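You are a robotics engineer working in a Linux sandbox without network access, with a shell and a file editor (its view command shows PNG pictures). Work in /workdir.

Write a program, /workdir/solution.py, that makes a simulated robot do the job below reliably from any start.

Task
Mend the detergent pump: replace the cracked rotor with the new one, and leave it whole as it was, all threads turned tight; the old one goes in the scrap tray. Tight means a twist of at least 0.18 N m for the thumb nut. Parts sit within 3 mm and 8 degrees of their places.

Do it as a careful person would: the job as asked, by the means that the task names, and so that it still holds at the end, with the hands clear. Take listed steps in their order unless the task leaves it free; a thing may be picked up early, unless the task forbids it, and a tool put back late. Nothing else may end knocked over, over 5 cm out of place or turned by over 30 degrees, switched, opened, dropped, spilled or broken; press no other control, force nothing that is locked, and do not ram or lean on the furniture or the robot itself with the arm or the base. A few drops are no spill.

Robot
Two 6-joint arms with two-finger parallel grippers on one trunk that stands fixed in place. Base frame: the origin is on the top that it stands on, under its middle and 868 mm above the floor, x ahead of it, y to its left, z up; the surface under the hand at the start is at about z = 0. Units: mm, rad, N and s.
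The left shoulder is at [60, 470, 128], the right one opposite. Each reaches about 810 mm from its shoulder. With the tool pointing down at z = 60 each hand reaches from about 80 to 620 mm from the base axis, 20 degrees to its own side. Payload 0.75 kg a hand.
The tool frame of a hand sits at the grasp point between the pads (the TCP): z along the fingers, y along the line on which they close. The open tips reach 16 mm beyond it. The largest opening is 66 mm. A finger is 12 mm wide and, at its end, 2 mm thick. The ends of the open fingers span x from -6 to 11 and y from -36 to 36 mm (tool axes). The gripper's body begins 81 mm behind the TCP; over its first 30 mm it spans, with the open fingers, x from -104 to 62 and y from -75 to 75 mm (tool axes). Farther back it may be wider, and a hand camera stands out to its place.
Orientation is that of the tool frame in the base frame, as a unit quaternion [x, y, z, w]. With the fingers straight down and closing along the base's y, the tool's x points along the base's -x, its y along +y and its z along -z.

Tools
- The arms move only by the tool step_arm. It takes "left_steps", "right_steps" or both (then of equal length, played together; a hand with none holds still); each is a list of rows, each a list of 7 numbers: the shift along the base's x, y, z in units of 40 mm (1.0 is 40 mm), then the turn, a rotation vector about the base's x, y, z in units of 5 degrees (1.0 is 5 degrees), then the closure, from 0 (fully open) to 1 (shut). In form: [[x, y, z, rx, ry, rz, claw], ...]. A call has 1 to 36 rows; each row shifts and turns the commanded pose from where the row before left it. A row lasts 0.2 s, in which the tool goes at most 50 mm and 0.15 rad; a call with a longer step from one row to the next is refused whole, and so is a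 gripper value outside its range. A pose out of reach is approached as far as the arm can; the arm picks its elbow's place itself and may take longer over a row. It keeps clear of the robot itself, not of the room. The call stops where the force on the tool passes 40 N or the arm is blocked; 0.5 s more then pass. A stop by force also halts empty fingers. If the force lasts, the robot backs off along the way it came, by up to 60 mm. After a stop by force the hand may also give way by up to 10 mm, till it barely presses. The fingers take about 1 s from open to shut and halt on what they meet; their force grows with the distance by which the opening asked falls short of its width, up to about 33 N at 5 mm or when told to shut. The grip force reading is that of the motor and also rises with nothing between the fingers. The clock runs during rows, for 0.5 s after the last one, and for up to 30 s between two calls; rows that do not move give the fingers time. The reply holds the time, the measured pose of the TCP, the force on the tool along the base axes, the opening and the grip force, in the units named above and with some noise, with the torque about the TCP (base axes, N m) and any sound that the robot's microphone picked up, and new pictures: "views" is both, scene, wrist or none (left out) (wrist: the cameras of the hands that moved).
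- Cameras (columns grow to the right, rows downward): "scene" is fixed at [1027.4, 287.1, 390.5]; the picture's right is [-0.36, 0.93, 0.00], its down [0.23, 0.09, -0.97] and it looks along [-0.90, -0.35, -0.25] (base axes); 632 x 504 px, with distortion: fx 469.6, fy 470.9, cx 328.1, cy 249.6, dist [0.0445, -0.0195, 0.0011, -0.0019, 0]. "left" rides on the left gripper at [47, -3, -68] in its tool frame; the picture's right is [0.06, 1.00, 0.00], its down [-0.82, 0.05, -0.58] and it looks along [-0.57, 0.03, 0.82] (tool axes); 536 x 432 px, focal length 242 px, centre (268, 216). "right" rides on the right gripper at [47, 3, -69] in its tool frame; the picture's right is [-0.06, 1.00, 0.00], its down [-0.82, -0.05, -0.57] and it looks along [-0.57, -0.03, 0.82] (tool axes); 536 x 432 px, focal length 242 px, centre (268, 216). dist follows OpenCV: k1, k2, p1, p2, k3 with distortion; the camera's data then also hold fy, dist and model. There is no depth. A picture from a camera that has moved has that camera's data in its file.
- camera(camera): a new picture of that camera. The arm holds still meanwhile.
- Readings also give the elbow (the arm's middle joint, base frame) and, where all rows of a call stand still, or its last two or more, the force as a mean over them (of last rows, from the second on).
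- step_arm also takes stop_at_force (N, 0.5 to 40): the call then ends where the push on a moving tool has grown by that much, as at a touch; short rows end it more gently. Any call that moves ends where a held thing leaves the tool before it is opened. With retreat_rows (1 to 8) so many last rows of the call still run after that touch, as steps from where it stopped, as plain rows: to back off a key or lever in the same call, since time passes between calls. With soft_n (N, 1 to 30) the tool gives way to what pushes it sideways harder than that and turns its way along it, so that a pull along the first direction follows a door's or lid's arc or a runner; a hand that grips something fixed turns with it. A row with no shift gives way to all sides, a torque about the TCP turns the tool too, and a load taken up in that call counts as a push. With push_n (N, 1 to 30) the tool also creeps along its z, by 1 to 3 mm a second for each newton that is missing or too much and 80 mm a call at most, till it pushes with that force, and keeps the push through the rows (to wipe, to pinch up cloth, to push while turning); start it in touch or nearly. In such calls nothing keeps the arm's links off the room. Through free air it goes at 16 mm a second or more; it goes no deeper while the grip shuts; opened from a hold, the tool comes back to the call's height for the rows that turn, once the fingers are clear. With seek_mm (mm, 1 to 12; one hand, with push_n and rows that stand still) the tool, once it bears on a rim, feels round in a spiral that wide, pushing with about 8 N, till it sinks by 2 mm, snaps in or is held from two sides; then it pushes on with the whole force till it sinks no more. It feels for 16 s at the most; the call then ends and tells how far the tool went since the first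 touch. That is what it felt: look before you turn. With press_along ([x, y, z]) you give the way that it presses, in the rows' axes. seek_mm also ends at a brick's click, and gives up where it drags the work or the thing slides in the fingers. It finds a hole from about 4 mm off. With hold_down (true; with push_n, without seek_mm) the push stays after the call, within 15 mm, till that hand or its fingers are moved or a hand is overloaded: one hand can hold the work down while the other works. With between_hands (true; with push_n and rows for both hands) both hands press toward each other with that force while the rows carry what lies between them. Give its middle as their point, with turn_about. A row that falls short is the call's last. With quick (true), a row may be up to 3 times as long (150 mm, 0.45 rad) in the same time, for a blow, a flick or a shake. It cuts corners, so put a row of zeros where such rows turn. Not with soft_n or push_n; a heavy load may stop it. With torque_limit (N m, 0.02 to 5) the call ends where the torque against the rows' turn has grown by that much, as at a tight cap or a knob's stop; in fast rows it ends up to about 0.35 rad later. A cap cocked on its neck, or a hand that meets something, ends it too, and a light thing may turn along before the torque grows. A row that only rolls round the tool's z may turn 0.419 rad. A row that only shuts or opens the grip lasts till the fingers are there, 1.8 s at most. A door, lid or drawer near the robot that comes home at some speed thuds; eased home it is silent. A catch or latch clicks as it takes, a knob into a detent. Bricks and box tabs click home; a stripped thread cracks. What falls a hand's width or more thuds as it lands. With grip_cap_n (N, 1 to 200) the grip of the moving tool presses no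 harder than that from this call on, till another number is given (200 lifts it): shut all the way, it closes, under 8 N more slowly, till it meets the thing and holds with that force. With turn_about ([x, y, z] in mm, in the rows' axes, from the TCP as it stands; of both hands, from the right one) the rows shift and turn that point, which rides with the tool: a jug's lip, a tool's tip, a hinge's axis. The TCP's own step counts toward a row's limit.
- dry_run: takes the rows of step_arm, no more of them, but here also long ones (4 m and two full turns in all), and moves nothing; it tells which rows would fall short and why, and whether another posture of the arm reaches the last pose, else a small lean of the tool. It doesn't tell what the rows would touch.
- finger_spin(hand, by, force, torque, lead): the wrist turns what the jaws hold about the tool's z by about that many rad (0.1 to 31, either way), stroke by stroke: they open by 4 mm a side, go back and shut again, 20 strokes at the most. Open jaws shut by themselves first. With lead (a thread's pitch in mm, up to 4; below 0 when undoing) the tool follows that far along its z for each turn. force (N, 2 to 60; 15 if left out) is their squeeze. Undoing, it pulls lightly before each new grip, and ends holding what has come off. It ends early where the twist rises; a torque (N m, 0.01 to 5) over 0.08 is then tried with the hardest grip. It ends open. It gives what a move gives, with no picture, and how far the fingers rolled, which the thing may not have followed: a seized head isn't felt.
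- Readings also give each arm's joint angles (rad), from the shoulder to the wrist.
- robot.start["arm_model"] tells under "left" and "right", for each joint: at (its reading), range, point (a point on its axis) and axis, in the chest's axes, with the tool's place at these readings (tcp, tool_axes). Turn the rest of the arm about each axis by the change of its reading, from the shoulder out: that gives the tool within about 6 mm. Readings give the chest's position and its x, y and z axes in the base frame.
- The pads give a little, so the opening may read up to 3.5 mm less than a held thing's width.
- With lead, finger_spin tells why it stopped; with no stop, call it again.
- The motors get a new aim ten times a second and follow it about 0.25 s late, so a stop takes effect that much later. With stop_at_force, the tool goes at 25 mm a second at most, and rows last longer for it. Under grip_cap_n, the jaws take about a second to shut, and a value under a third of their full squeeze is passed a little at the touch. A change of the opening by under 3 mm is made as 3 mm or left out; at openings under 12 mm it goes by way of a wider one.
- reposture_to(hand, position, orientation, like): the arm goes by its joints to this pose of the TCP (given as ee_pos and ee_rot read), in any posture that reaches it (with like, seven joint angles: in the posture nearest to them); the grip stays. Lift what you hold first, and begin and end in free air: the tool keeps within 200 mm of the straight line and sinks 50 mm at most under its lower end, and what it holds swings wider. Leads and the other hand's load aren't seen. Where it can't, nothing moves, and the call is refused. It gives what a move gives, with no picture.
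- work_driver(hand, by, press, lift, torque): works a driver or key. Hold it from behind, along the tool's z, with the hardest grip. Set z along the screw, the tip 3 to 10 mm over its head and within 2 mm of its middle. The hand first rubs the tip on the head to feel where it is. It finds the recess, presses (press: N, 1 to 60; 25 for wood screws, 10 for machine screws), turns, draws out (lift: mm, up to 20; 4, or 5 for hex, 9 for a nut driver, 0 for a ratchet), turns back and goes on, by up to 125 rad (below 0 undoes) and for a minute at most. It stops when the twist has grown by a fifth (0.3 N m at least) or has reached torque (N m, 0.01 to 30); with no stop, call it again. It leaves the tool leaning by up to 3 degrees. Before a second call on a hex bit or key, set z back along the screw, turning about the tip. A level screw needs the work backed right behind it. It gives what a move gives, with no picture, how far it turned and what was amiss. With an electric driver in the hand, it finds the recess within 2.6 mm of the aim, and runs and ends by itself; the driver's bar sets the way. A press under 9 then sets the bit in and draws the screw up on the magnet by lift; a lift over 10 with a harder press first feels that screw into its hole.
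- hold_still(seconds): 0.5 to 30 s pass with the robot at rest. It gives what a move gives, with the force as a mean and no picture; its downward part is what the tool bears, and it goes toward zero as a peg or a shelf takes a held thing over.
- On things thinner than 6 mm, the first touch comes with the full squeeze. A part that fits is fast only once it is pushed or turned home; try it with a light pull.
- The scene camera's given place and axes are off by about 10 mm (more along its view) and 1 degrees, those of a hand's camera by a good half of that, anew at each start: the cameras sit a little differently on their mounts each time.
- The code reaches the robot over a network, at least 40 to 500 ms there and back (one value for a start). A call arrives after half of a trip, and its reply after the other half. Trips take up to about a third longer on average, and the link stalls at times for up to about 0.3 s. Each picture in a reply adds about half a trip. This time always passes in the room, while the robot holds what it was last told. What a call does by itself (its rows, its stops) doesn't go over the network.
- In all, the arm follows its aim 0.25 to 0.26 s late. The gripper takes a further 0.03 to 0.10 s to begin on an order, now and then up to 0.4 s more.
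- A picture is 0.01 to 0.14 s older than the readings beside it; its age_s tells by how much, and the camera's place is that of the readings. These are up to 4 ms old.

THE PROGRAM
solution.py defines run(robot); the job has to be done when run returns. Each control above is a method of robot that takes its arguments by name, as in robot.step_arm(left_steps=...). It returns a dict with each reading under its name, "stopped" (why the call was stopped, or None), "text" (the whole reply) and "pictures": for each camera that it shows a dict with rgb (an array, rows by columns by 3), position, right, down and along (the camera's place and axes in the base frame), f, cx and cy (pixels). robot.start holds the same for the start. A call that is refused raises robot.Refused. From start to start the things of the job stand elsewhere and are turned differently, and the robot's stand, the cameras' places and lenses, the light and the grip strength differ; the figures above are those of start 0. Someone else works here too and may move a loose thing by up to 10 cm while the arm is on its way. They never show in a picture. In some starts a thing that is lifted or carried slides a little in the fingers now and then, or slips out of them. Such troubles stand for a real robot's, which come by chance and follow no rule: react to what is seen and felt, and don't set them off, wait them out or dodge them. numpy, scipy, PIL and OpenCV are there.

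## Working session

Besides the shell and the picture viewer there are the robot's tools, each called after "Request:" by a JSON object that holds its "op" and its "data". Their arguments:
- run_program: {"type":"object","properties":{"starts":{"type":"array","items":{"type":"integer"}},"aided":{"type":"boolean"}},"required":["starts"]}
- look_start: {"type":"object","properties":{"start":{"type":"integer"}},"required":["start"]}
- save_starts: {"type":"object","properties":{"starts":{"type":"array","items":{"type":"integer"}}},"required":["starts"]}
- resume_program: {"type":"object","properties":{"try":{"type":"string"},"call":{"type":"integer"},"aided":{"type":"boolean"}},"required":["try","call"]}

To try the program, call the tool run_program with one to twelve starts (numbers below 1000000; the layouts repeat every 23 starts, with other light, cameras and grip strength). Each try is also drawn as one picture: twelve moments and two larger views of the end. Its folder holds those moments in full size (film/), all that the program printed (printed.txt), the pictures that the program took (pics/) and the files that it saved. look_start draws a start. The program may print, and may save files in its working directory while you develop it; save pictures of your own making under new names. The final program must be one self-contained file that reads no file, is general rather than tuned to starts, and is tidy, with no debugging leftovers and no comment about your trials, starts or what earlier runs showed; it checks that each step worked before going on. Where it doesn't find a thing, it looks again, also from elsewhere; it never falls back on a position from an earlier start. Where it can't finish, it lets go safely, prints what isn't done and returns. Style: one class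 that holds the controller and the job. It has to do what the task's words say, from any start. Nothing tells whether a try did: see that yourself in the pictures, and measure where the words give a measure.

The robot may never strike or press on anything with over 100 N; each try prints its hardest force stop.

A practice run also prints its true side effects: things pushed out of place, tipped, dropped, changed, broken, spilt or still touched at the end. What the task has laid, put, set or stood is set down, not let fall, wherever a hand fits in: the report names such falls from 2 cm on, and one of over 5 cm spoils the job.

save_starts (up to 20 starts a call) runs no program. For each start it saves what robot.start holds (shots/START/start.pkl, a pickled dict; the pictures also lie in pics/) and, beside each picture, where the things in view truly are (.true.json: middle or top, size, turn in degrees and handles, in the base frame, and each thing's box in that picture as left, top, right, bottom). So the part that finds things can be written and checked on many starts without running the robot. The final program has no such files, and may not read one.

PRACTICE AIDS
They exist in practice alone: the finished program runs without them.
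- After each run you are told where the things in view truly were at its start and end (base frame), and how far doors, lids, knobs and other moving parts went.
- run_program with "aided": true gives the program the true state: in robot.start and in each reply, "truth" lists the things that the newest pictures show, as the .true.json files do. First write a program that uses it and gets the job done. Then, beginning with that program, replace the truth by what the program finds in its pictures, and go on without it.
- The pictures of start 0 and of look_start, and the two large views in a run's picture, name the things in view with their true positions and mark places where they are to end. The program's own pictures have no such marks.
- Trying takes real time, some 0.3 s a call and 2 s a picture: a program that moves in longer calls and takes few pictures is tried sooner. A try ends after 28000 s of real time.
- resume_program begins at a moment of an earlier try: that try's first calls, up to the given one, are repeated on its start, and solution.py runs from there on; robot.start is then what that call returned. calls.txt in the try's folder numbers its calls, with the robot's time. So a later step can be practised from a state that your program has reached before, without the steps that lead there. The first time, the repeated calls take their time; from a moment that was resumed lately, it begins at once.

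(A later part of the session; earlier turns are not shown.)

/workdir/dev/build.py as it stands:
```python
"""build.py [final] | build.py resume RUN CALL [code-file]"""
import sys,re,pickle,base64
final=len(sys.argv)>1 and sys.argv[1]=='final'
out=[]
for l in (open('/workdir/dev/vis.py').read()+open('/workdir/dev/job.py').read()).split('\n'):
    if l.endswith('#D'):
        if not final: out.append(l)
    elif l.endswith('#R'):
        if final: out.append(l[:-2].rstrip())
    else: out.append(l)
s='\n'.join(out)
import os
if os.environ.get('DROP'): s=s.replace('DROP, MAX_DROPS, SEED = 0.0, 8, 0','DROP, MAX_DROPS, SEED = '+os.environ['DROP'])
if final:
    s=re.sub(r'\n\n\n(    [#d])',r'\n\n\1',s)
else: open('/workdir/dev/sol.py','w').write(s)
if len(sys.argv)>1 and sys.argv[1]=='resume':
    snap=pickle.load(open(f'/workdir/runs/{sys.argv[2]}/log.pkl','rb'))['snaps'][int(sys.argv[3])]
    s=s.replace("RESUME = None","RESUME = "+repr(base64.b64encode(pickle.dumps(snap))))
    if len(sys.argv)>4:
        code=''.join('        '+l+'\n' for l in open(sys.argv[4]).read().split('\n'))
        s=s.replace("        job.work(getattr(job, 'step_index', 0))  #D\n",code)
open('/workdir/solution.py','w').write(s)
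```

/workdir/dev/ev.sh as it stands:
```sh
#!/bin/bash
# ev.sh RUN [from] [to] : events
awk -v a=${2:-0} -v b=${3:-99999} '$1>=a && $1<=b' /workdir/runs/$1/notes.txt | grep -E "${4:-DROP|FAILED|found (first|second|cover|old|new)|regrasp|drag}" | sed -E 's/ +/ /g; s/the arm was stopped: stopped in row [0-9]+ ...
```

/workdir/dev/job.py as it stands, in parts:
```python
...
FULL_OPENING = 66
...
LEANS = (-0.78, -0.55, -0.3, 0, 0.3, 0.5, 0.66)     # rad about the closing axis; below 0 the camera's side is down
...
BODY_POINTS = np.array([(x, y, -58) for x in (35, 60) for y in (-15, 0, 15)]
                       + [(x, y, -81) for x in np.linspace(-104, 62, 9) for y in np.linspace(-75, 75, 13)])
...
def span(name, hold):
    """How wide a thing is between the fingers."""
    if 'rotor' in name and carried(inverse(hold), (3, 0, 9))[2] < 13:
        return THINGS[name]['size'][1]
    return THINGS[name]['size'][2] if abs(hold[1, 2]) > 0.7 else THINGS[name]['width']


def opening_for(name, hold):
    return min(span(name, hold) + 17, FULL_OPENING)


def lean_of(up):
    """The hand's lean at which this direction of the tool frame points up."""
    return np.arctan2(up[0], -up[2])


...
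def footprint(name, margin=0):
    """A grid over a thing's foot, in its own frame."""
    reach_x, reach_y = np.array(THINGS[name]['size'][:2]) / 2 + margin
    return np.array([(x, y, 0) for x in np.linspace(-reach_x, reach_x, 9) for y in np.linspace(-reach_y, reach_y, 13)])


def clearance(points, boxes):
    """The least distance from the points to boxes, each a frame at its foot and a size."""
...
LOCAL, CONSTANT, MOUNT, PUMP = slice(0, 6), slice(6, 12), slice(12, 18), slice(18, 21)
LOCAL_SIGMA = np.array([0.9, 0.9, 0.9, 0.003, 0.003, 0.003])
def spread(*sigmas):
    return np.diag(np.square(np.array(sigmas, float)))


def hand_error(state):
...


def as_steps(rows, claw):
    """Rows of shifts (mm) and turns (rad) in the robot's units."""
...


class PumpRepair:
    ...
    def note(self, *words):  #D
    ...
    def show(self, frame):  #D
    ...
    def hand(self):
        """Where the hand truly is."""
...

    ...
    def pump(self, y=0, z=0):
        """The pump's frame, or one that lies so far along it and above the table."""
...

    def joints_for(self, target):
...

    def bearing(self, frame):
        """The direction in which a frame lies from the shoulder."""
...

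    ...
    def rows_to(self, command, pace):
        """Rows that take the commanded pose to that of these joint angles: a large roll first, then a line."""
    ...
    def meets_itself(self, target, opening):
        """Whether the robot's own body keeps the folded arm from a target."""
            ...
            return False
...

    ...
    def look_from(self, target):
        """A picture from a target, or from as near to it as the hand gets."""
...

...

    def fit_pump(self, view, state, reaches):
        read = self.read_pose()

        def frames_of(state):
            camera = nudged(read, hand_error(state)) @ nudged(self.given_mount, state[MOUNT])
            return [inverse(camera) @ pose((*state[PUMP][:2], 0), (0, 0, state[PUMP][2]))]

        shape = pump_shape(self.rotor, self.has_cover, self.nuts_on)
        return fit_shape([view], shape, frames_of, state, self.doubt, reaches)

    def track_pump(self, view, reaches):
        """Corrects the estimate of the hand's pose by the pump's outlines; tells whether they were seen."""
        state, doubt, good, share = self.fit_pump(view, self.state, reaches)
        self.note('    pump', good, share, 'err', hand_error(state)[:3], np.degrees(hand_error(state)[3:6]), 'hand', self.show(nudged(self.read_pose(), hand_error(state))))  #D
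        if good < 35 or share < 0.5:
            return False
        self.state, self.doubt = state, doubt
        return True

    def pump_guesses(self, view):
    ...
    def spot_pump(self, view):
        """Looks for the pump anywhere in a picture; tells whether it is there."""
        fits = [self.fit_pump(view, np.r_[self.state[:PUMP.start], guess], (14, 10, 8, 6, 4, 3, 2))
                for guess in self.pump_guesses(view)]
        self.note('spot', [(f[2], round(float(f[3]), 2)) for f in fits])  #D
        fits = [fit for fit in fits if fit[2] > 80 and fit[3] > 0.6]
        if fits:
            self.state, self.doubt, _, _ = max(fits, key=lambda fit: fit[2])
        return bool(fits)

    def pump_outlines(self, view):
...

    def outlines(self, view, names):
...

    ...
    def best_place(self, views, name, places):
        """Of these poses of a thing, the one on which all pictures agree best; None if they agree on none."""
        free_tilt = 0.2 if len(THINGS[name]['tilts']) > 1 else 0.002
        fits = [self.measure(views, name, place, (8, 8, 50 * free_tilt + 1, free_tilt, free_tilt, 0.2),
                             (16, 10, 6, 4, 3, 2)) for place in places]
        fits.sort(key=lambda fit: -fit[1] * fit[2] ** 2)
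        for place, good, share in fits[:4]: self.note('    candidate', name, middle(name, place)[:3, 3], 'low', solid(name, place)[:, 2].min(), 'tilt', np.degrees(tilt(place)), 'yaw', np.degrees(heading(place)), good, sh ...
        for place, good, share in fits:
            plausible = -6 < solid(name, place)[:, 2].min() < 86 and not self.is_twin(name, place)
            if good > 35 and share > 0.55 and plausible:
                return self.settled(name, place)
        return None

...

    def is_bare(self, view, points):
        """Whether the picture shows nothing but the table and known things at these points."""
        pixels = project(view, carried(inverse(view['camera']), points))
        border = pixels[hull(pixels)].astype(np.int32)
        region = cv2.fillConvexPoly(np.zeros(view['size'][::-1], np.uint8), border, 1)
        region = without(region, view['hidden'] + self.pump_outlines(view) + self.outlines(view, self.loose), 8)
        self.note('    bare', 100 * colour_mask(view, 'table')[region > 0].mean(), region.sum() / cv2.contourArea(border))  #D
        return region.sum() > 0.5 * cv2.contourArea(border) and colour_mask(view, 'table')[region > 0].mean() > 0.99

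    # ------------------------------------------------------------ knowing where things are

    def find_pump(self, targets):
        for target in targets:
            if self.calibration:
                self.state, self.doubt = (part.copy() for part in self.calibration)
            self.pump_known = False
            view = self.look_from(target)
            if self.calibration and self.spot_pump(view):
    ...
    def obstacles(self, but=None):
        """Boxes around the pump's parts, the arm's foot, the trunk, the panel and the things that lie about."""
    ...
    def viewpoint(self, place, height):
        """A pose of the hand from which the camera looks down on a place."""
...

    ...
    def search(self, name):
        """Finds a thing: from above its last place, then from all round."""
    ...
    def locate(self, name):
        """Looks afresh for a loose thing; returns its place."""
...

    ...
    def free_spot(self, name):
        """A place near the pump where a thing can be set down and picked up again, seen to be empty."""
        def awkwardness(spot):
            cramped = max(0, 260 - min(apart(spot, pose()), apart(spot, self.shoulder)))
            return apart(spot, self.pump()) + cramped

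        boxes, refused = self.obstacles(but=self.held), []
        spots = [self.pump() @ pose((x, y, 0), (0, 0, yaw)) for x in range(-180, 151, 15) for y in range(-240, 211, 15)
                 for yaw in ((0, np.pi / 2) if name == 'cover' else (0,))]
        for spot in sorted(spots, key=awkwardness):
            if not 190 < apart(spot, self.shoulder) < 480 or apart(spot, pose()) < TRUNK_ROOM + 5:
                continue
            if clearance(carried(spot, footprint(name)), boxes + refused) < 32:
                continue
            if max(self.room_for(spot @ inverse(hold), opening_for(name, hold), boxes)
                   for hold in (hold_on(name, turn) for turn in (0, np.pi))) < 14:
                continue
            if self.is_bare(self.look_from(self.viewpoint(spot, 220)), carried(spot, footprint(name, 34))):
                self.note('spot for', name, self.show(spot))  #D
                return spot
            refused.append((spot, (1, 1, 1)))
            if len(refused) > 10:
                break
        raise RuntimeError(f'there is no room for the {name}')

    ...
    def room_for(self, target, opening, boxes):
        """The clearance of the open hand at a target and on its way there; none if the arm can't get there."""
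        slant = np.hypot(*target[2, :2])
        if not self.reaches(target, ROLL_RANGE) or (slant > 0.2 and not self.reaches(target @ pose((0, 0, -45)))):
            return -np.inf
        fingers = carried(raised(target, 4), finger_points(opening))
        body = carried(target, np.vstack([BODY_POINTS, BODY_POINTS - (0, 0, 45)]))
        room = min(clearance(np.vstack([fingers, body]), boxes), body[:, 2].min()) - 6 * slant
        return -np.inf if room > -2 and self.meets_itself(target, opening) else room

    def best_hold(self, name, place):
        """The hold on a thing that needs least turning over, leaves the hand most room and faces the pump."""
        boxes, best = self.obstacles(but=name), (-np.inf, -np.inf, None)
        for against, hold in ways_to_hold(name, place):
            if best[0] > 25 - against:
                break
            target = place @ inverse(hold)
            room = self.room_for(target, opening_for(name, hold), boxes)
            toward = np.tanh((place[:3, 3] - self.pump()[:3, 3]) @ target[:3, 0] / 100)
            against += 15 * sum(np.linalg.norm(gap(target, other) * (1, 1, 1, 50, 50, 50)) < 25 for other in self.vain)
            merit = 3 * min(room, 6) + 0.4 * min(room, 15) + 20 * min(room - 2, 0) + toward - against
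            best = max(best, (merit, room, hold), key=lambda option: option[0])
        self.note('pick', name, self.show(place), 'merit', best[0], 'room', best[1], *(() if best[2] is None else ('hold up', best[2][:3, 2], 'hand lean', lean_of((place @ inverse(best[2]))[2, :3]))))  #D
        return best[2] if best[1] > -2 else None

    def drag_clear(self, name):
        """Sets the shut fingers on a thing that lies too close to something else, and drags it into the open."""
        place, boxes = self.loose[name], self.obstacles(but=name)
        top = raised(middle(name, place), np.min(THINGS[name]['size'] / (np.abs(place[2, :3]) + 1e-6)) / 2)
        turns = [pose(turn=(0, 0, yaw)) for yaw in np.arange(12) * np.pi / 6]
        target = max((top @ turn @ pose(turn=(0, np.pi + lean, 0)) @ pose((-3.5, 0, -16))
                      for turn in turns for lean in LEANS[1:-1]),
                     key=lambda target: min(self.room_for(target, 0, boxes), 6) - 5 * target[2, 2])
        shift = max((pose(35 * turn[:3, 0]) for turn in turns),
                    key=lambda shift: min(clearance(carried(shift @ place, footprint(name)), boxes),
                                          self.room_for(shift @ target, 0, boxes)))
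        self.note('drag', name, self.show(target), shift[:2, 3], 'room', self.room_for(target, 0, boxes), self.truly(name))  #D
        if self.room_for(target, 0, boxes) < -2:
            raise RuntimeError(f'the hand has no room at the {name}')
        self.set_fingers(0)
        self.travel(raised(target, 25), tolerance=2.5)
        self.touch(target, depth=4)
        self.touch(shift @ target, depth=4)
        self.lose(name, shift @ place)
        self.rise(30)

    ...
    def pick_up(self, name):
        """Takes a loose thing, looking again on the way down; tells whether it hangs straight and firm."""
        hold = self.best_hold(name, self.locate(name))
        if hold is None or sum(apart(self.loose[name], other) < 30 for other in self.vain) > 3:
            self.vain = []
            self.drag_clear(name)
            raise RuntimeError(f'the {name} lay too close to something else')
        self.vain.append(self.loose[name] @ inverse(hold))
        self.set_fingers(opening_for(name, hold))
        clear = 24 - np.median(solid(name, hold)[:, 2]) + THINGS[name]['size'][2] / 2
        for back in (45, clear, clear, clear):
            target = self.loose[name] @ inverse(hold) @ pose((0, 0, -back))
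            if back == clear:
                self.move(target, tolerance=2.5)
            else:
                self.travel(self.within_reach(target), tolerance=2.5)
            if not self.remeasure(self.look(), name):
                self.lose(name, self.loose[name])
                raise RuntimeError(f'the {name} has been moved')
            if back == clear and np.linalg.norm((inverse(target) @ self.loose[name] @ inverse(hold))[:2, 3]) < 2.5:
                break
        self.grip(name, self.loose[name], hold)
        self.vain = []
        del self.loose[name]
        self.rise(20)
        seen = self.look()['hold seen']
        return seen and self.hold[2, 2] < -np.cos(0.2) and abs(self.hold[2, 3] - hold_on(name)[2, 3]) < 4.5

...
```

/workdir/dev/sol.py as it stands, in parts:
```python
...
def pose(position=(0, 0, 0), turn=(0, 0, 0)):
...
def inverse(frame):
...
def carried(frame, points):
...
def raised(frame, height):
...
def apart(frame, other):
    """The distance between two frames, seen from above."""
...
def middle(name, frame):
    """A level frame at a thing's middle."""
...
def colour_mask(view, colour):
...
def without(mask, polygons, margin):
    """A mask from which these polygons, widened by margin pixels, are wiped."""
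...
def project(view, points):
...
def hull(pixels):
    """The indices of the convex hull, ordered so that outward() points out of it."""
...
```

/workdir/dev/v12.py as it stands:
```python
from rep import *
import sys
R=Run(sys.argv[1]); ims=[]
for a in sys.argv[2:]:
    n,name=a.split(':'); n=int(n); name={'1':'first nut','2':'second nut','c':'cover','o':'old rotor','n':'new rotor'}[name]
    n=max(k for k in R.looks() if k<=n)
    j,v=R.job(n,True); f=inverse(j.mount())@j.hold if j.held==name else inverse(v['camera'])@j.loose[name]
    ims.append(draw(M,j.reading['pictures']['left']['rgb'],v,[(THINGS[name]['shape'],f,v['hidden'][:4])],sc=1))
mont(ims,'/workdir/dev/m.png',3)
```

```bash
cd /workdir && W=220 dev/ev.sh 029_start48 490 541 "pump|inspect" | cut -c1-200; W=200 dev/ev.sh 029_start46 290 392 "DROP|FAILED|STEP|found|regrasp|set down|pick|drag|!!" | cut -c1-230; cd dev; python3 v12.py 029_start48 528:n 530:n 532:n
```

```text
497 pump 139 0.7 err [2.0 1.9 1.9] [1.7 0.9 2.4] hand [-100.3 -36.3 260.1 1.9 -0.2 -48.9]
499 pump 147 0.7 err [1.2 1.9 1.2] [1.7 1.0 2.4] hand [-82.0 -51.5 147.6 0.9 0.3 -48.1]
499 inspect new rotor [227.9 274.5 14. ] 10 [([231.0, 277.0, 14.0], 92.0, 0)]
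501 pump 188 0.8 err [-0.6 0.4 0.6 ] [1.3 1.3 2.3 ] hand [ -59.7 40.9 128.8 -0.4 -0.7 -111.3 ]
503 pump 130 0.7 err [2.6 2.7 3.1] [1.7 0.8 2.5] hand [-170. -62.8 133.3 0.7 0.5 14.7]
505 pump 146 0.6 err [1.2 2.0 1.3] [1.6 0.9 2.4] hand [-83.4 -53.7 147.5 0.5 -0.0 -49.1]
510 pump 94 0.6 err [0.9 2.2 0.4] [1.5 1.1 2.4] hand [-85.5 -42.1 75.2 -0. 0.2 1.7]
512 pump 87 0.4 err [0.7 2.1 0.4] [1.5 1.2 2.3] hand [-86.7 -42.6 48.6 0.1 0.1 1.8]
518 pump 56 0.3 err [0.6 2.0 0.6] [1.5 1.2 2.4] hand [-85.4 -43.7 52.0 0.0 0.1 1.8]
526 pump 150 0.8 err [1.7 1.7 1.5] [1.7 0.9 2.4] hand [-95.1 -33.1 259.9 0.4 -0.9 -48.5]
528 pump 160 0.8 err [1.8 2.4 1.4] [1.6 0.9 2.4] hand [-111.8 -57.9 150.1 0.1 -0.2 -54.6]
528 inspect new rotor [200.9 268.7 14. ] 12 [([204.0, 271.0, 9.0], 105.0, 90)]
530 pump 157 0.7 err [-0.3 1.1 0.6] [1.4 1.3 2.4] hand [ -77.8 30.0 130.6 -0.5 -0.2 -117.5 ]
532 pump 30 0.1 err [-0.5 0.5 -0.3] [1.4 1.5 2.4] hand [-204.4 -64.9 131.5 0.2 1.2 8.7]
534 pump 160 0.8 err [1.0 1.3 1.1 ] [1.5 1.1 2.4 ] hand [-69.2 -15.8 220.6 0.5 -0.3 -41.9]
536 pump 162 0.8 err [1.7 2.5 1.5] [1.6 0.9 2.4] hand [-108.5 -57.7 150.8 0.0 -0.5 -54.0]
536 inspect new rotor [201.2 268.6 14. ] 12 [([204.0, 271.0, 9.0], 105.0, 90)]
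538 pump 159 0.7 err [-0.3 1.1 0.7] [1.4 1.3 2.3] hand [ -78.8 30.3 131.4 -0.4 -0.1 -117.5]
540 pump 23 0.1 err [-0.7 0.8 -0.3] [1.4 1.5 2.4] hand [-204.6 -64.8 132.7 0.1 1.0 8.6]
294 found old rotor [218.9 219.2 64.3] tilt 0. yaw 1.1 rel [ 0.4 0.0 50.3] [([220.0, 220.0, 64.0], -89.0, 0)]
294 STEP scrap_rotor
300 pick old rotor [ 0.4 -0.0 50.1 -0. -0.0 1.8] merit 17.4 room 5.1 hold up [ 0. 0. -1.] hand lean 0.
316 set down old rotor [-29.8 122.9 2.6 0.0 0.0 33.4] tilt 0.0 hand lean 0.
334 STEP fit_rotor
336 pick new rotor [ -38.1 -127.0 0.1 -0. 0. 15.6] merit 24.6 room 28.1 hold up [ 0. 0. -1.] hand lean 0.
349 DROP new rotor [ 4.6 -0.7 139.0 -0.6 0.4 0.0]
349 FAILED fit_rotor dropped
379 found new rotor [ 70.5 354.9 8.3] tilt 90.3 yaw -148.2 rel [-136.9 142.2 8.4] [([72.0, 355.0, 9.0], 123.0, 90)]
379 STEP fit_rotor
385 pick new rotor [-137.4 141.6 8.3 31.2 -48.0 32.9] merit -193.2 room -5.7 hold up [-0.8 0. -0.4] hand lean 0.5
385 drag new rotor [-153.1 126.9 31.1 14.7 -8.3 -119.6] [ -0. -35.] room -2.1 [([72.0, 355.0, 9.0], 123.0, 90)]
385 FAILED fit_rotor the hand has no room at the new rotor
385 STEP fit_rotor
391 pick new rotor [-137.4 142.2 8.2 31.0 -48.1 32.7] merit -212.6 room -6.6 hold up [-0.8 0. -0.4] hand lean 0.5
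391 drag new rotor [-143.7 125.3 29.3 23.7 13.8 -59.6] [-30.3 -17.5 ] room -2.3 [([72.0, 355.0, 9.0], 123.0, 90)]
391 FAILED fit_rotor the hand has no room at the new rotor
391 STEP fit_rotor
```

View /workdir/dev/m.png

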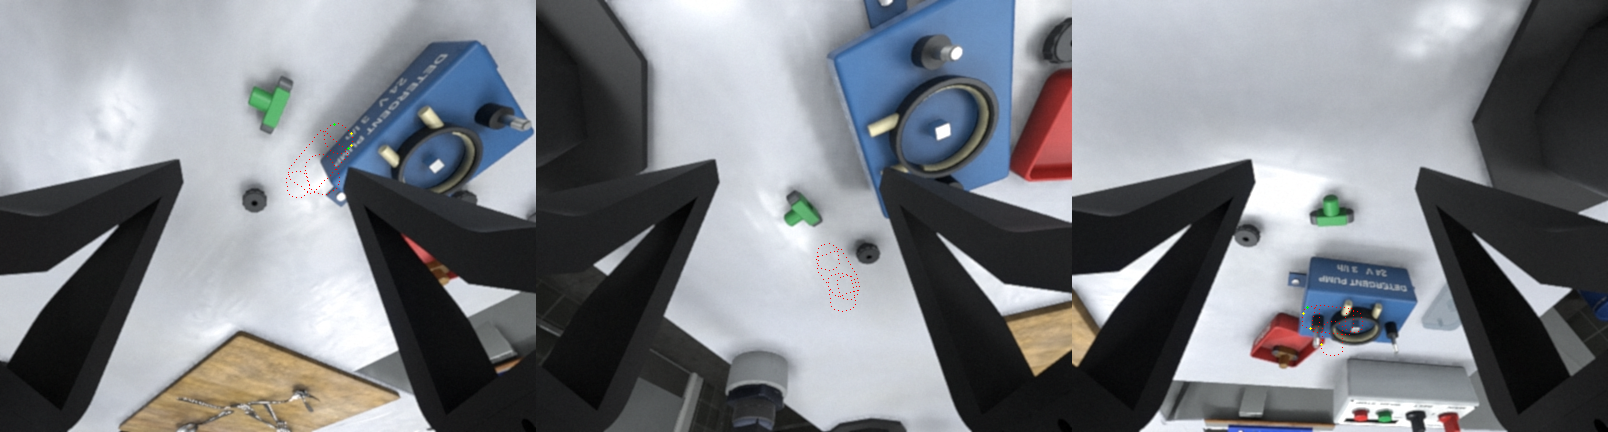

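```bash
cd /workdir/dev && cat > v25.py <<'EOF'
import sys; from rep import *
from multiprocessing import Pool
def one(path):
    R=Run(path); out=[]; import re
    bad=[int(l.split()[0]) for l in open(path+'/notes.txt') if (m:=re.search(r' pump (\d+) ([\d.]+) err',l)) and (int(m[1])<35 or float(m[2])<0.5)]
    for n in bad:
        if n<16: continue
        try: j,v=R.job(n,True)
        except Exception as e: continue
        s0,_,g0,sh0=j.fit_pump(v,j.state,(8,5,3,2))
        j.doubt[LOCAL,LOCAL]=spread(*LOCAL_SIGMA*4)
        s,_,g,sh=j.fit_pump(v,j.state,(24,16,10,6,3,2))
        if g>=60 and sh>0.55:
            d=hand_error(s)-hand_error(j.state)
            out.append(f"{os.path.basename(path)} {n} {g0} {sh0:.2f} -> {g} {sh:.2f} d {d[:3].round(1)} {np.degrees(d[3:]).round(1)} hand {j.show(j.hand())[:3].round()} elbow {j.joints[2]:.2f}")
    return len(bad),out
with Pool(4) as p:
    for n,o in p.map(one,sorted(glob.glob('/workdir/runs/029_*'))):
        print(n,len(o)); print('\n'.join(o[:9]))
EOF
time python3 v25.py
```

```text
35 1
029_start34 551 89 0.54 -> 131 0.70 d [-1.7 -0.6 -1.5] [ 0.3 -1.7  0.4] hand [ -0.  43. 106.] elbow 1.99
59 28
029_start45 202 61 0.50 -> 104 0.88 d [ 1.4  3.3 -0.9] [ 0.6 -0.4  0.2] hand [116. 108. 222.] elbow 1.76
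029_start45 349 24 0.13 -> 153 0.84 d [ 2.8  3.3 -0.8] [ 0.7 -0.1  0.2] hand [101. 108. 221.] elbow 1.80
029_start45 353 58 0.45 -> 115 0.94 d [2.9 4.3 0. ] [ 1.3 -0.3  0.1] hand [ 84. 182. 220.] elbow 1.94
029_start45 357 22 0.13 -> 147 0.87 d [ 2.8  3.4 -0.7] [ 0.7 -0.2  0.2] hand [107. 109. 219.] elbow 1.80
029_start45 361 60 0.48 -> 112 0.94 d [ 2.7  4.3 -0.3] [ 1.3 -0.3  0.1] hand [ 86. 183. 221.] elbow 1.93
029_start45 365 21 0.12 -> 143 0.88 d [ 2.7  3.5 -0.8] [ 0.8 -0.3  0.2] hand [105. 121. 220.] elbow 1.82
029_start45 369 34 0.33 -> 87 1.00 d [ 2.8  4.8 -0.5] [ 1.3 -0.3  0. ] hand [ 83. 198. 219.] elbow 1.96
029_start45 373 19 0.12 -> 144 0.88 d [ 2.6  3.4 -1. ] [ 0.7 -0.2  0.1] hand [106. 122. 220.] elbow 1.81
029_start45 377 27 0.33 -> 70 1.00 d [ 2.8  5.4 -0.9] [ 1.2 -0.3  0. ] hand [ 87. 198. 219.] elbow 1.95
23 0

82 1
029_start47 856 1 0.01 -> 60 0.61 d [3.3 0.8 4.3] [-0.5 -1.  -0.2] hand [ 88. 100.  52.] elbow 2.29
84 12
029_start48 126 1 0.01 -> 71 0.68 d [2.2 2.4 3. ] [ 0.5 -0.7  0.1] hand [-160. -142.  134.] elbow 2.04
029_start48 532 17 0.10 -> 118 0.72 d [2.4 2.8 2.4] [ 0.6 -1.2  0.1] hand [-204.  -65.  132.] elbow 2.30
029_start48 540 17 0.10 -> 121 0.74 d [2.4 2.8 2.5] [ 0.6 -1.2  0.1] hand [-204.  -65.  134.] elbow 2.30
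029_start48 550 5 0.06 -> 67 0.83 d [3.2 2.9 2. ] [ 0.6 -0.8  0.2] hand [-184.   12.  219.] elbow 2.20
029_start48 564 10 0.06 -> 119 0.73 d [2.1 2.6 2.3] [ 0.6 -1.2  0.1] hand [-203.  -64.  131.] elbow 2.31
029_start48 572 11 0.07 -> 122 0.75 d [2.4 2.6 2.1] [ 0.5 -1.2  0. ] hand [-204.  -64.  132.] elbow 2.31
029_start48 582 3 0.03 -> 89 0.86 d [2.8 3.1 1.7] [ 0.3 -1.1  0.3] hand [-183.   13.  267.] elbow 2.02
029_start48 596 9 0.06 -> 120 0.74 d [2.5 2.8 2.2] [ 0.6 -1.2  0.1] hand [-205.  -64.  131.] elbow 2.31
029_start48 604 18 0.11 -> 115 0.71 d [2.5 2.7 2.6] [ 0.6 -1.2  0. ] hand [-205.  -64.  132.] elbow 2.31
32 1
029_start49 665 87 0.45 -> 144 0.75 d [2.9 2.6 3.5] [ 1.1  0.8 -0.5] hand [ -0. 162. 151.] elbow 2.08
17 0

58 0

real	0m18.991s
user	0m34.710s
sys	0m0.602s
```

```bash
cd /workdir/dev && python3 - <<'EOF'
s=open('job.py').read()
def rep(a,b):
    global s
    assert s.count(a)==1,(s.count(a),a)
    s=s.replace(a,b)
rep('''    def fit_pump(self, view, state, reaches):
''','''    def fit_pump(self, view, state, doubt, reaches):
''')
rep("frames_of, state, self.doubt, reaches)","frames_of, state, doubt, reaches)")
rep('''        state, doubt, good, share = self.fit_pump(view, self.state, reaches)
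''','''        state, doubt, good, share = self.fit_pump(view, self.state, self.doubt, reaches)
        seen = good >= 35 and share >= 0.5
        if not seen and apart(self.hand(), self.pump()) > 70:
            wider = self.doubt + spread(*4 * LOCAL_SIGMA, *[0] * 15)
            state, doubt, good, share = self.fit_pump(view, self.state, wider, (24, 16, 10, 6, 3, 2))
            seen = good > 65 and share > 0.65
            self.note('    wide', seen)  #D
''')
rep('''        if good < 35 or share < 0.5:
            return False
        self.state, self.doubt = state, doubt
        return True
''','''        if seen:
            self.state, self.doubt = state, doubt
        return seen
''')
rep('''self.fit_pump(view, np.r_[self.state[:PUMP.start], guess], (14, 10, 8, 6, 4, 3, 2))''','''self.fit_pump(view, np.r_[self.state[:PUMP.start], guess], self.doubt, (14, 10, 8, 6, 4, 3, 2))''')
rep("plausible = -6 < solid","plausible = -7 - self.failures < solid")
old=s[s.index("    def is_bare(self"):s.index("    # ------------------------------------------------------------ knowing")]
new='''    def is_bare(self, spot, points):
        """Whether nothing but the table and known things is at these points; looks past a held thing if need be."""
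        for aside in (0, 170, -170):
            target = self.viewpoint(spot, 220) @ pose((0, aside, 0))
            if aside and self.room_for(target, FULL_OPENING, self.obstacles()) < 40:
                continue
            view = self.look_from(target)
            pixels = project(view, carried(inverse(view['camera']), points))
            border = pixels[hull(pixels)].astype(np.int32)
            region = cv2.fillConvexPoly(np.zeros(view['size'][::-1], np.uint8), border, 1)
            region = without(region, view['hidden'] + self.pump_outlines(view) + self.outlines(view, self.loose), 8)
            self.note('    bare', aside, 100 * colour_mask(view, 'table')[region > 0].sum() / (region.sum() + 1), region.sum() / cv2.contourArea(border))  #D
            if region.sum() > 0.5 * cv2.contourArea(border):
                return colour_mask(view, 'table')[region > 0].mean() > 0.99
        return False

'''
s=s.replace(old,new)
rep("if self.is_bare(self.look_from(self.viewpoint(spot, 220)), carried(spot, footprint(name, 34))):","if self.is_bare(spot, carried(spot, footprint(name, 34))):")
rep('''            room = self.room_for(target, opening_for(name, hold), boxes)
            toward''','''            if clearance(carried(raised(target, 4), swept_points(name, hold)), boxes) < 0:
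                continue
            room = self.room_for(target, opening_for(name, hold), boxes)
            toward''')
rep('''def lean_of(up):''','''def swept_points(name, hold):
    """Points through which the pads pass as they close on a thing, in the tool frame."""
    across = np.arange(span(name, hold) / 2, opening_for(name, hold) / 2, 1.5)
    return np.array(list(product((-1.7, 3.5, 9), np.r_[-across, across], (16, 10))))


def lean_of(up):''')
rep('''        hold = self.best_hold(name, self.locate(name))
''','''        if self.failures and apart(self.loose[name], self.loose['tray']) < 160:
            self.locate('tray')
        hold = self.best_hold(name, self.locate(name))
''')
rep("for turn in turns for lean in LEANS[1:-1]),","for turn in turns for lean in LEANS),")
rep("        if self.room_for(target, 0, boxes) < -2:\n","        if self.room_for(target, 0, boxes) < -2 - self.failures / 2:\n")
rep("return -np.inf if room > -2 and self.meets_itself(target, opening) else room","return -np.inf if room > -8 and self.meets_itself(target, opening) else room")
open('job.py','w').write(s)
EOF
cd /workdir; python3 dev/build.py; for r in 029_start45 029_start46; do grep -c . runs/$r/calls.txt; grep -n dry_run runs/$r/calls.txt | head -3; done
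cat > dev/res.py <<'EOF'
"""res.py RUN LOGCALL -> the call number in calls.txt"""
import sys
k=0
for l in open(f'/workdir/runs/{sys.argv[1]}/calls.txt'):
    w=l.split()
    if len(w)>3 and w[3]=='step_arm':
        k+=1
        if k==int(sys.argv[2]): print(w[0]); break
EOF
python3 dev/res.py 029_start45 326; python3 dev/res.py 029_start46 379; python3 dev/res.py 029_start48 356
```

```text
484
584
19:19 29.1 s dry_run
20:20 29.4 s dry_run
319:319 497.1 s dry_run
326
390
365
```

```bash
cd /workdir && printf 'job.drop_at = None\njob.attempt(job.fit_cover)' > dev/c1.txt && python3 dev/build.py resume 029_start45 326 dev/c1.txt && echo ok
```

```text
ok
```

Request:
{"op": "resume_program", "data": {"try": "029_start45", "call": 326, "aided": true}}

```text
start 45: the program ran to its end; ended at 567 s after 75 calls; force stops 0; side effects: none; picture: runs/030_start45/film.png
truly, at the start (base frame, mm): new rotor middle [141.0, 272.0, 14.0], turned 150.0 degrees; pump cover middle [220.0, 220.0, 69.0], turned -90.0 degrees; thumb nut middle [220.0, 262.0, 82.0], turned -90.0 degrees; thumb nut middle [220.0, 178.0, 82.0], turned -90.0 degrees; cracked rotor middle [220.0, 220.0, 64.0], turned -90.0 degrees; scrap tray top [125.0, 73.0, 4.0], turned -5.0 degrees; large wooden board middle [504.0, -413.0, 6.0], turned -90.0 degrees; belt switch middle [459.0, 385.0, 73.0], turned to 0.0 degrees (shut 0.0, open 50.0); main switch middle [459.0, 446.0, 73.0], turned to 0.0 degrees (shut 0.0, open 90.0); green wash button middle [459.0, 329.0, 68.0], slid to -0.0 (shut 0.0, open 4.0); red stop button middle [459.0, 287.0, 68.0], slid to -0.0 (shut 0.0, open 4.0); fork middle [490.0, -271.0, 25.0], turned 68.0 degrees; fork middle [541.0, -252.0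, 22.0], turned 144.0 degrees
truly, at the end (base frame, mm): new rotor middle [220.0, 220.0, 64.0], turned 90.0 degrees; pump cover middle [219.0, 220.0, 69.0], turned -90.0 degrees; thumb nut middle [365.0, 89.0, 8.0], turned -161.0 degrees; thumb nut middle [325.0, 221.0, 8.0], turned 25.0 degrees; cracked rotor middle [128.0, 75.0, 18.0], turned -126.0 degrees; scrap tray top [125.0, 73.0, 4.0], turned -5.0 degrees; scrap tray middle [125.0, 73.0, 13.0], turned -5.0 degrees; large wooden board middle [504.0, -413.0, 6.0], turned -90.0 degrees; top bench drawer unit drawer middle [118.0, 200.0, -124.0], slid to 0.0 (shut 0.0, open 475.0); green wash button middle [459.0, 329.0, 68.0], slid to -0.0 (shut 0.0, open 4.0); belt switch middle [459.0, 385.0, 73.0], turned to 0.0 degrees (shut 0.0, open 50.0); fork middle [490.0, -271.0, 25.0], turned 68.0 degrees; fork middle [541.0, -252.0, 22.0], turned 144.0 degrees; main switch middle [459.0, 446.0, 73.0], turned to 0.0 degrees (shut 0.0, open 90.0); second bench drawer unit drawer middle [118.0, 200.0, -259.0], slid to 0.0 (shut 0.0, open 475.0)
truly, parts that move: belt switch turns from 0 (shut) to 50 (open) degrees: 0 at the start, 0 to 0 on the way, 0 at the end; main switch turns from 0 (shut) to 90 (open) degrees: 0 at the start, 0 to 0 on the way, 0 at the end; green wash button slides from 0 (shut) to 4 (open) mm: -0 at the start, -0 to -0 on the way, -0 at the end; red stop button slides from 0 (shut) to 4 (open) mm: -0 at the start, -0 to -0 on the way, -0 at the end; top bench drawer unit drawer slides from 0 (shut) to 475 (open) mm: 0 at the start, 0 to 0 on the way, 0 at the end; second bench drawer unit drawer slides from 0 (shut) to 475 (open) mm: 0 at the start, 0 to 0 on the way, 0 at the end
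```

```bash
cd /workdir && printf 'job.drop_at = None\njob.attempt(job.fit_rotor)' > dev/c1.txt && python3 dev/build.py resume 029_start46 379 dev/c1.txt && echo ok
```

```text
ok
```

Request:
{"op": "resume_program", "data": {"try": "029_start46", "call": 390, "aided": true}}

```text
start 46: the program ran to its end; ended at 898 s after 400 calls; force stops 0; side effects: none; picture: runs/031_start46/film.png
truly, at the start (base frame, mm): new rotor middle [182.0, 93.0, 14.0], turned -75.0 degrees; pump cover middle [220.0, 220.0, 69.0], turned -90.0 degrees; thumb nut middle [220.0, 262.0, 82.0], turned -90.0 degrees; thumb nut middle [220.0, 178.0, 82.0], turned -90.0 degrees; cracked rotor middle [220.0, 220.0, 64.0], turned -90.0 degrees; scrap tray top [190.0, 343.0, 4.0], turned -147.0 degrees; large wooden board middle [504.0, -413.0, 6.0], turned -90.0 degrees; fork middle [490.0, -271.0, 25.0], turned 68.0 degrees; fork middle [541.0, -252.0, 22.0], turned 144.0 degrees; scrap tray middle [190.0, 343.0, 13.0], turned -147.0 degrees; belt switch middle [459.0, 385.0, 73.0], turned to 0.0 degrees (shut 0.0, open 50.0); green wash button middle [459.0, 329.0, 68.0], slid to -0.0 (shut 0.0, open 4.0); red stop button middle [459.0, 287.0, 68.0], slid to -0.0 (shut 0.0, open 4.0); main switch middle [459.0, 446.0, 73.0], turned to 0.0 degrees (shut 0.0, open 90.0)
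truly, at the end (base frame, mm): new rotor middle [72.0, 355.0, 9.0], turned 123.0 degrees; pump cover middle [308.0, 84.0, 5.0], turned 0.0 degrees; thumb nut middle [308.0, 158.0, 8.0], turned 100.0 degrees; thumb nut middle [327.0, 219.0, 8.0], turned 18.0 degrees; cracked rotor middle [189.0, 345.0, 18.0], turned -57.0 degrees; scrap tray top [190.0, 343.0, 4.0], turned -147.0 degrees; scrap tray middle [190.0, 343.0, 13.0], turned -147.0 degrees; large wooden board middle [504.0, -413.0, 6.0], turned -90.0 degrees; fork middle [490.0, -271.0, 25.0], turned 68.0 degrees; fork middle [541.0, -252.0, 22.0], turned 144.0 degrees; green wash button middle [459.0, 329.0, 68.0], slid to -0.0 (shut 0.0, open 4.0); red stop button middle [459.0, 287.0, 68.0], slid to -0.0 (shut 0.0, open 4.0)
truly, parts that move: belt switch turns from 0 (shut) to 50 (open) degrees: 0 at the start, 0 to 0 on the way, 0 at the end; green wash button slides from 0 (shut) to 4 (open) mm: -0 at the start, -0 to -0 on the way, -0 at the end; red stop button slides from 0 (shut) to 4 (open) mm: -0 at the start, -0 to -0 on the way, -0 at the end; main switch turns from 0 (shut) to 90 (open) degrees: 0 at the start, 0 to 0 on the way, 0 at the end
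6 fit_rotor: the hand has no room at the new rotor
14 fit_rotor: the hand has no room at the new rotor
22 fit_rotor: the hand has no room at the new rotor
30 fit_rotor: the hand has no room at the new rotor
47 fit_rotor: the new rotor lay too close to something
64 fit_rotor: the hand has no room at the new rotor
80 fit_rotor: the new rotor lay too close to something
97 fit_rotor: the hand has no room at the new rotor
105 fit_rotor: the hand has no room at the new rotor
121 fit_rotor: the new rotor lay too close to something
145 fit_rotor: the new rotor lay too close to something
162 fit_rotor: the hand has no room at the new rotor
```

```bash
cd /workdir && python3 dev/build.py resume 029_start48 356 dev/c1.txt && echo ok
```

```text
ok
```

Request:
{"op": "resume_program", "data": {"try": "029_start48", "call": 365, "aided": true}}

```text
start 48: the program ran to its end; ended at 707 s after 158 calls; force stops 0; side effects: none; picture: runs/032_start48/film.png
truly, at the start (base frame, mm): new rotor middle [342.0, 42.0, 14.0], turned -177.0 degrees; pump cover middle [320.0, 320.0, 69.0], turned -90.0 degrees; thumb nut middle [320.0, 362.0, 82.0], turned -90.0 degrees; thumb nut middle [320.0, 278.0, 82.0], turned -90.0 degrees; cracked rotor middle [320.0, 320.0, 64.0], turned -90.0 degrees; scrap tray top [380.0, 201.0, 4.0], turned -175.0 degrees; large wooden board middle [604.0, -313.0, 6.0], turned -90.0 degrees; scrap tray middle [380.0, 201.0, 13.0], turned -175.0 degrees; red stop button middle [559.0, 387.0, 68.0], slid to -0.0 (shut 0.0, open 4.0); green wash button middle [559.0, 429.0, 68.0], slid to -0.0 (shut 0.0, open 4.0); fork middle [590.0, -171.0, 25.0], turned 68.0 degrees; belt switch middle [559.0, 485.0, 73.0], turned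 to 0.0 degrees (shut 0.0, open 50.0); main switch middle [559.0, 546.0, 73.0], turned to 0.0 degrees (shut 0.0, open 90.0); fork middle [641.0, -152.0, 22.0], turned 144.0 degrees
truly, at the end (base frame, mm): new rotor middle [320.0, 320.0, 64.0], turned 90.0 degrees; pump cover middle [332.0, 467.0, 5.0], turned 0.0 degrees; thumb nut middle [422.0, 321.0, 8.0], turned -15.0 degrees; thumb nut middle [250.0, 192.0, 8.0], turned 5.0 degrees; cracked rotor middle [391.0, 223.0, 18.0], turned 58.0 degrees; scrap tray top [395.0, 231.0, 4.0], turned -150.0 degrees; scrap tray middle [395.0, 231.0, 13.0], turned -150.0 degrees; large wooden board middle [604.0, -313.0, 6.0], turned -90.0 degrees; fork middle [590.0, -171.0, 25.0], turned 68.0 degrees; fork middle [641.0, -152.0, 22.0], turned 144.0 degrees
truly, parts that move: red stop button slides from 0 (shut) to 4 (open) mm: -0 at the start, -0 to -0 on the way, -0 at the end; green wash button slides from 0 (shut) to 4 (open) mm: -0 at the start, -0 to -0 on the way, -0 at the end; belt switch turns from 0 (shut) to 50 (open) degrees: 0 at the start, 0 to 0 on the way, 0 at the end; main switch turns from 0 (shut) to 90 (open) degrees: 0 at the start, 0 to 0 on the way, 0 at the end
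11 fit_rotor: the new rotor lay too close to something
59 fit_rotor: the new rotor has left the fingers
```

```bash
cd /workdir && W=200 dev/ev.sh 030_start45 0 90 "bare|spot for|regrasp|pick|seated" | cut -c1-160; echo; W=200 dev/ev.sh 031_start46 0 82 "pick|drag|touch|!!|found" | cut -c1-220; echo;  W=200 dev/ev.sh 032_start48 0 160 "pick|drag|FAILED|!!|found|regrasp|set down|fingers 0" | cut -c1-220; python3 - <<'EOF'
import pickle
d=pickle.load(open('/workdir/runs/032_start48/log.pkl','rb'))
last=None
for i,e in enumerate(d['log']):
    for t in e.get('truth') or []:
        if t['name']=='scrap tray' and 'centre' in t:
            k=(t['centre'],t['yaw'])
            if k!=last: print(i+1,k); last=k
EOF
```

```text
3 pick cover [ 77.7 -70.5 0.7 -0. -0. -27.3] merit 7.3 room 6.1 hold up [ 0.3 0. -0.9] hand lean 0.3
16 regrasp cover [ 0.3 -0. -0.9] [25.3 0.0 27.5 ]
19 bare 0 0. 0.
21 bare 170 99.2 0.8
21 spot for cover [-120. -0. 0. -0. 0. 0.]
43 pick cover [-125.4 -3.0 -0.5 0. -0. -30.5] merit 24.5 room 16.2 hold up [ 0. 0. -1.] hand lean -0.
69 seated cover [-0.1 0.0 64.1 -0.0 0.4 -0.0] 145 0.9

6 pick new rotor [-137.3 141.8 8.3 31.1 -48.1 32.8] merit -441.9 room -16.3 hold up [-0.9 0. -0.3] hand lean 0.3
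6 drag new rotor [-139.7 128.9 29.3 13.6 23.8 -29.6] [17.5 30.3] room -9.8 [([72.0, 355.0, 9.0], 123.0, 90)]
14 pick new rotor [-137.5 141.7 8.2 30.5 -48.4 32.2] merit -446.1 room -16.4 hold up [-0.9 0. -0.3] hand lean 0.3
14 drag new rotor [-140.0 128.9 29.4 13.6 23.8 -29.6] [ -0. -35.] room -9.8 [([72.0, 355.0, 9.0], 123.0, 90)]
22 pick new rotor [-137.6 142. 8.2 30.9 -48.1 32.7] merit -450.8 room -16.6 hold up [-0.9 0. -0.3] hand lean 0.3
22 drag new rotor [-140.1 129.1 29.4 13.6 23.8 -29.6] [ -0. -35.] room -9.9 [([72.0, 355.0, 9.0], 123.0, 90)]
30 pick new rotor [-137.5 141.7 8.1 31.0 -48.1 32.7] merit -432.3 room -15.9 hold up [-0.9 0. -0.3] hand lean 0.3
30 drag new rotor [-139.9 128.8 29.3 13.6 23.8 -29.6] [ -0. -35.] room -9.6 [([72.0, 355.0, 9.0], 123.0, 90)]
38 pick new rotor [-137.3 141.8 8.0 31. -48.1 32.7] merit -443.4 room -16.3 hold up [-0.9 0. -0.3] hand lean 0.3
38 drag new rotor [-149.0 126.1 31.1 16.9 0.1 -89.6] [ -0. -35.] room 13.6 [([72.0, 355.0, 9.0], 123.0, 90)]
45 touch [-149.0 126.1 31.1 16.9 0.1 -89.6] 4 miss [-0.3 2.0 9.4] [-0.1 0.0 0.5] F [0.9, -1.2, 1.2]
46 touch [-148.8 91.1 31.1 16.9 0.1 -89.6] 4 miss [-1.4 0.2 6.6] [-0.3 0.0 0.5] F [-0.3, 2.2, 0.0]
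56 found new rotor [ 70.6 354.1 9.5] tilt 91.7 yaw -147.7 rel [-136.8 141.6 10. ] [([72.0, 355.0, 9.0], 123.0, 90)]
64 pick new rotor [-137.4 141.8 9.8 -30.5 48.4 32.2 ] merit -451.4 room -16.6 hold up [-0.9 0. -0.2] hand lean 0.3
64 drag new rotor [-139.9 129.0 30.5 13.6 23.8 -29.6] [ -0. -35.] room -9.8 [([72.0, 355.0, 9.0], 123.0, 90)]
72 pick new rotor [-137.4 141.9 9.7 -30.3 48.5 32.0] merit -450.6 room -16.6 hold up [-0.9 0. -0.3 ] hand lean 0.3
72 drag new rotor [-149.2 126.4 32.4 16.9 0.1 -89.6] [ -0. -35.] room 13.7 [([72.0, 355.0, 9.0], 123.0, 90)]
78 touch [-149.2 126.4 32.4 16.9 0.1 -89.6] 4 miss [0.1 1.5 8.9] [-0.2 -0.0 0.1] F [-0.3, 0.4, 1.3]
79 touch [-149.0 91.4 32.4 16.9 0.1 -89.6] 4 miss [-0.4 -0.2 7.4] [-0.2 0.1 0.2 ] F [-0.3, 0.6, -0.6]

4 pick new rotor [ 80.5 -84. 12.4 -55.5 -13.9 104.0] merit -inf room -inf
4 drag new rotor [ 82.2 -94.5 36.7 0. 0. 120.3] [ 0. 35.] room 5.5 [([403.0, 223.0, 13.0], 14.0, 90)]
6 fingers 0 -> 0. 22.8
11 FAILED fit_rotor the new rotor lay too close to something else
24 found new rotor [403.0 251.9 20.4] tilt 86.3 yaw -59.4 rel [ 79.5 -51.8 19.5] [([405.0, 256.0, 13.0], 26.0, 90)]
36 found tray [391.9 221.9 12.5 ] tilt 0. yaw 25.4 rel [ 74.5 -94.5 0. ] [([394.0, 226.0, 13.0], -154.0, 0)]
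38 pick new rotor [ 78.8 -51.1 19.3 51.0 25.4 124.6] merit -19.7 room 2.5 hold up [-1. 0. -0.0] hand lean 0.
53 fingers 0 -> 12.6 33.4
55 regrasp new rotor [-1. 0. -0.0] [25.3 0. 11.8]
55 set down new rotor [ -98.4 -41.7 12.3 13.2 34.4 -150. ] tilt 40.1 hand lean -0.7
59 FAILED fit_rotor the new rotor has left the fingers
72 found new rotor [244.6 327.8 8.7] tilt 88.3 yaw 3.4 rel [-87.3 9.6 8.3] [([246.0, 331.0, 9.0], -87.0, 90)]
76 pick new rotor [ -87.1 9.5 8.2 -3.8 57.0 -176.1] merit 9.9 room 11.2 hold up [-1. 0. -0.0] hand lean -0.
91 fingers 0 -> 42.9 32.9
93 regrasp new rotor [-1. 0. -0.0] [ 9.7 -0.1 9.1]
93 set down new rotor [105. 84.4 5.2 38.7 -0.0 90. ] tilt 42.6 hand lean -0.7
115 found new rotor [425.4 401.3 14. ] tilt 0. yaw 87.7 rel [107.0 85.0 0. ] [([424.0, 402.0, 14.0], 178.0, 0)]
117 pick new rotor [105.6 86.1 -0.1 0. -0. 87.9] merit 24.7 room 26.2 hold up [ 0. 0. -1.] hand lean 0.
130 fingers 0 -> 13.5 32.8
1 ([381.0, 201.0, 13.0], -175.0)
9 ([381.0, 201.0, 12.0], -175.0)
10 ([394.0, 224.0, 13.0], -155.0)
11 ([394.0, 226.0, 13.0], -154.0)
47 ([395.0, 226.0, 12.0], -154.0)
50 ([395.0, 225.0, 12.0], -154.0)
51 ([395.0, 226.0, 12.0], -154.0)
52 ([395.0, 226.0, 13.0], -154.0)
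53 ([395.0, 226.0, 12.0], -154.0)
54 ([395.0, 231.0, 13.0], -150.0)
```

```bash
cd /workdir && cat > dev/c2.txt <<'EOF'
job.drop_at = None
name='new rotor'
place=job.locate(name); boxes=job.obstacles(but=name)
top = raised(middle(name, place), 8.3)
for k in range(12):
    row=[]
    for lean in (-1.0,-0.78,-0.55,-0.3,0,0.3,0.5,0.66,0.9):
        target=pose(top[:3,3],(0,0,job.bearing(top)+k*np.pi/6)) @ pose(turn=(0, np.pi + lean, 0)) @ pose((-3.5, 0, -16))
        try: q=job.joints_for(target)
        except RuntimeError: row.append('IK'); continue
        inside=(q>job.ranges[:,0])&(q<job.ranges[:,1])
        steps = as_steps(job.rows_to(q+job.lag, 150), 1)[:36]
        t=robot.dry_run(left_steps=steps)['text']
        job.note(k,lean,q,t.replace('\n',' ')[:420])
        body = carried(target, np.vstack([BODY_POINTS, BODY_POINTS - (0, 0, 45)]))
        row.append(('' if inside.all() else 'L%d'%np.argmin(inside))+('X' if f' {len(steps)} (row' in t else 'ok')+'%d'%clearance(body,boxes))
    job.note('ROW',k,*row)
job.note(job.ranges)
EOF
python3 dev/build.py resume 029_start46 379 dev/c2.txt && echo ok
```

```text
ok
```

Request:
{"op": "resume_program", "data": {"try": "029_start46", "call": 390}}

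```text
start 46: the program ran to its end; ended at 627 s after 110 calls; force stops 0; side effects: none; picture: runs/033_start46/film.png
truly, at the start (base frame, mm): new rotor middle [182.0, 93.0, 14.0], turned -75.0 degrees; pump cover middle [220.0, 220.0, 69.0], turned -90.0 degrees; thumb nut middle [220.0, 262.0, 82.0], turned -90.0 degrees; thumb nut middle [220.0, 178.0, 82.0], turned -90.0 degrees; cracked rotor middle [220.0, 220.0, 64.0], turned -90.0 degrees; scrap tray top [190.0, 343.0, 4.0], turned -147.0 degrees; large wooden board middle [504.0, -413.0, 6.0], turned -90.0 degrees; fork middle [490.0, -271.0, 25.0], turned 68.0 degrees; fork middle [541.0, -252.0, 22.0], turned 144.0 degrees; scrap tray middle [190.0, 343.0, 13.0], turned -147.0 degrees; belt switch middle [459.0, 385.0, 73.0], turned to 0.0 degrees (shut 0.0, open 50.0); green wash button middle [459.0, 329.0, 68.0], slid to -0.0 (shut 0.0, open 4.0); red stop button middle [459.0, 287.0, 68.0], slid to -0.0 (shut 0.0, open 4.0); main switch middle [459.0, 446.0, 73.0], turned to 0.0 degrees (shut 0.0, open 90.0)
truly, at the end (base frame, mm): new rotor middle [72.0, 355.0, 9.0], turned 123.0 degrees; pump cover middle [308.0, 84.0, 5.0], turned 0.0 degrees; thumb nut middle [308.0, 158.0, 8.0], turned 100.0 degrees; thumb nut middle [327.0, 219.0, 8.0], turned 18.0 degrees; cracked rotor middle [189.0, 345.0, 18.0], turned -57.0 degrees; scrap tray top [190.0, 343.0, 4.0], turned -147.0 degrees; scrap tray middle [190.0, 343.0, 13.0], turned -147.0 degrees; large wooden board middle [504.0, -413.0, 6.0], turned -90.0 degrees; fork middle [490.0, -271.0, 25.0], turned 68.0 degrees; fork middle [541.0, -252.0, 22.0], turned 144.0 degrees; green wash button middle [459.0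, 329.0, 68.0], slid to -0.0 (shut 0.0, open 4.0); red stop button middle [459.0, 287.0, 68.0], slid to -0.0 (shut 0.0, open 4.0)
truly, parts that move: belt switch turns from 0 (shut) to 50 (open) degrees: 0 at the start, 0 to 0 on the way, 0 at the end; green wash button slides from 0 (shut) to 4 (open) mm: -0 at the start, -0 to -0 on the way, -0 at the end; red stop button slides from 0 (shut) to 4 (open) mm: -0 at the start, -0 to -0 on the way, -0 at the end; main switch turns from 0 (shut) to 90 (open) degrees: 0 at the start, 0 to 0 on the way, 0 at the end
```

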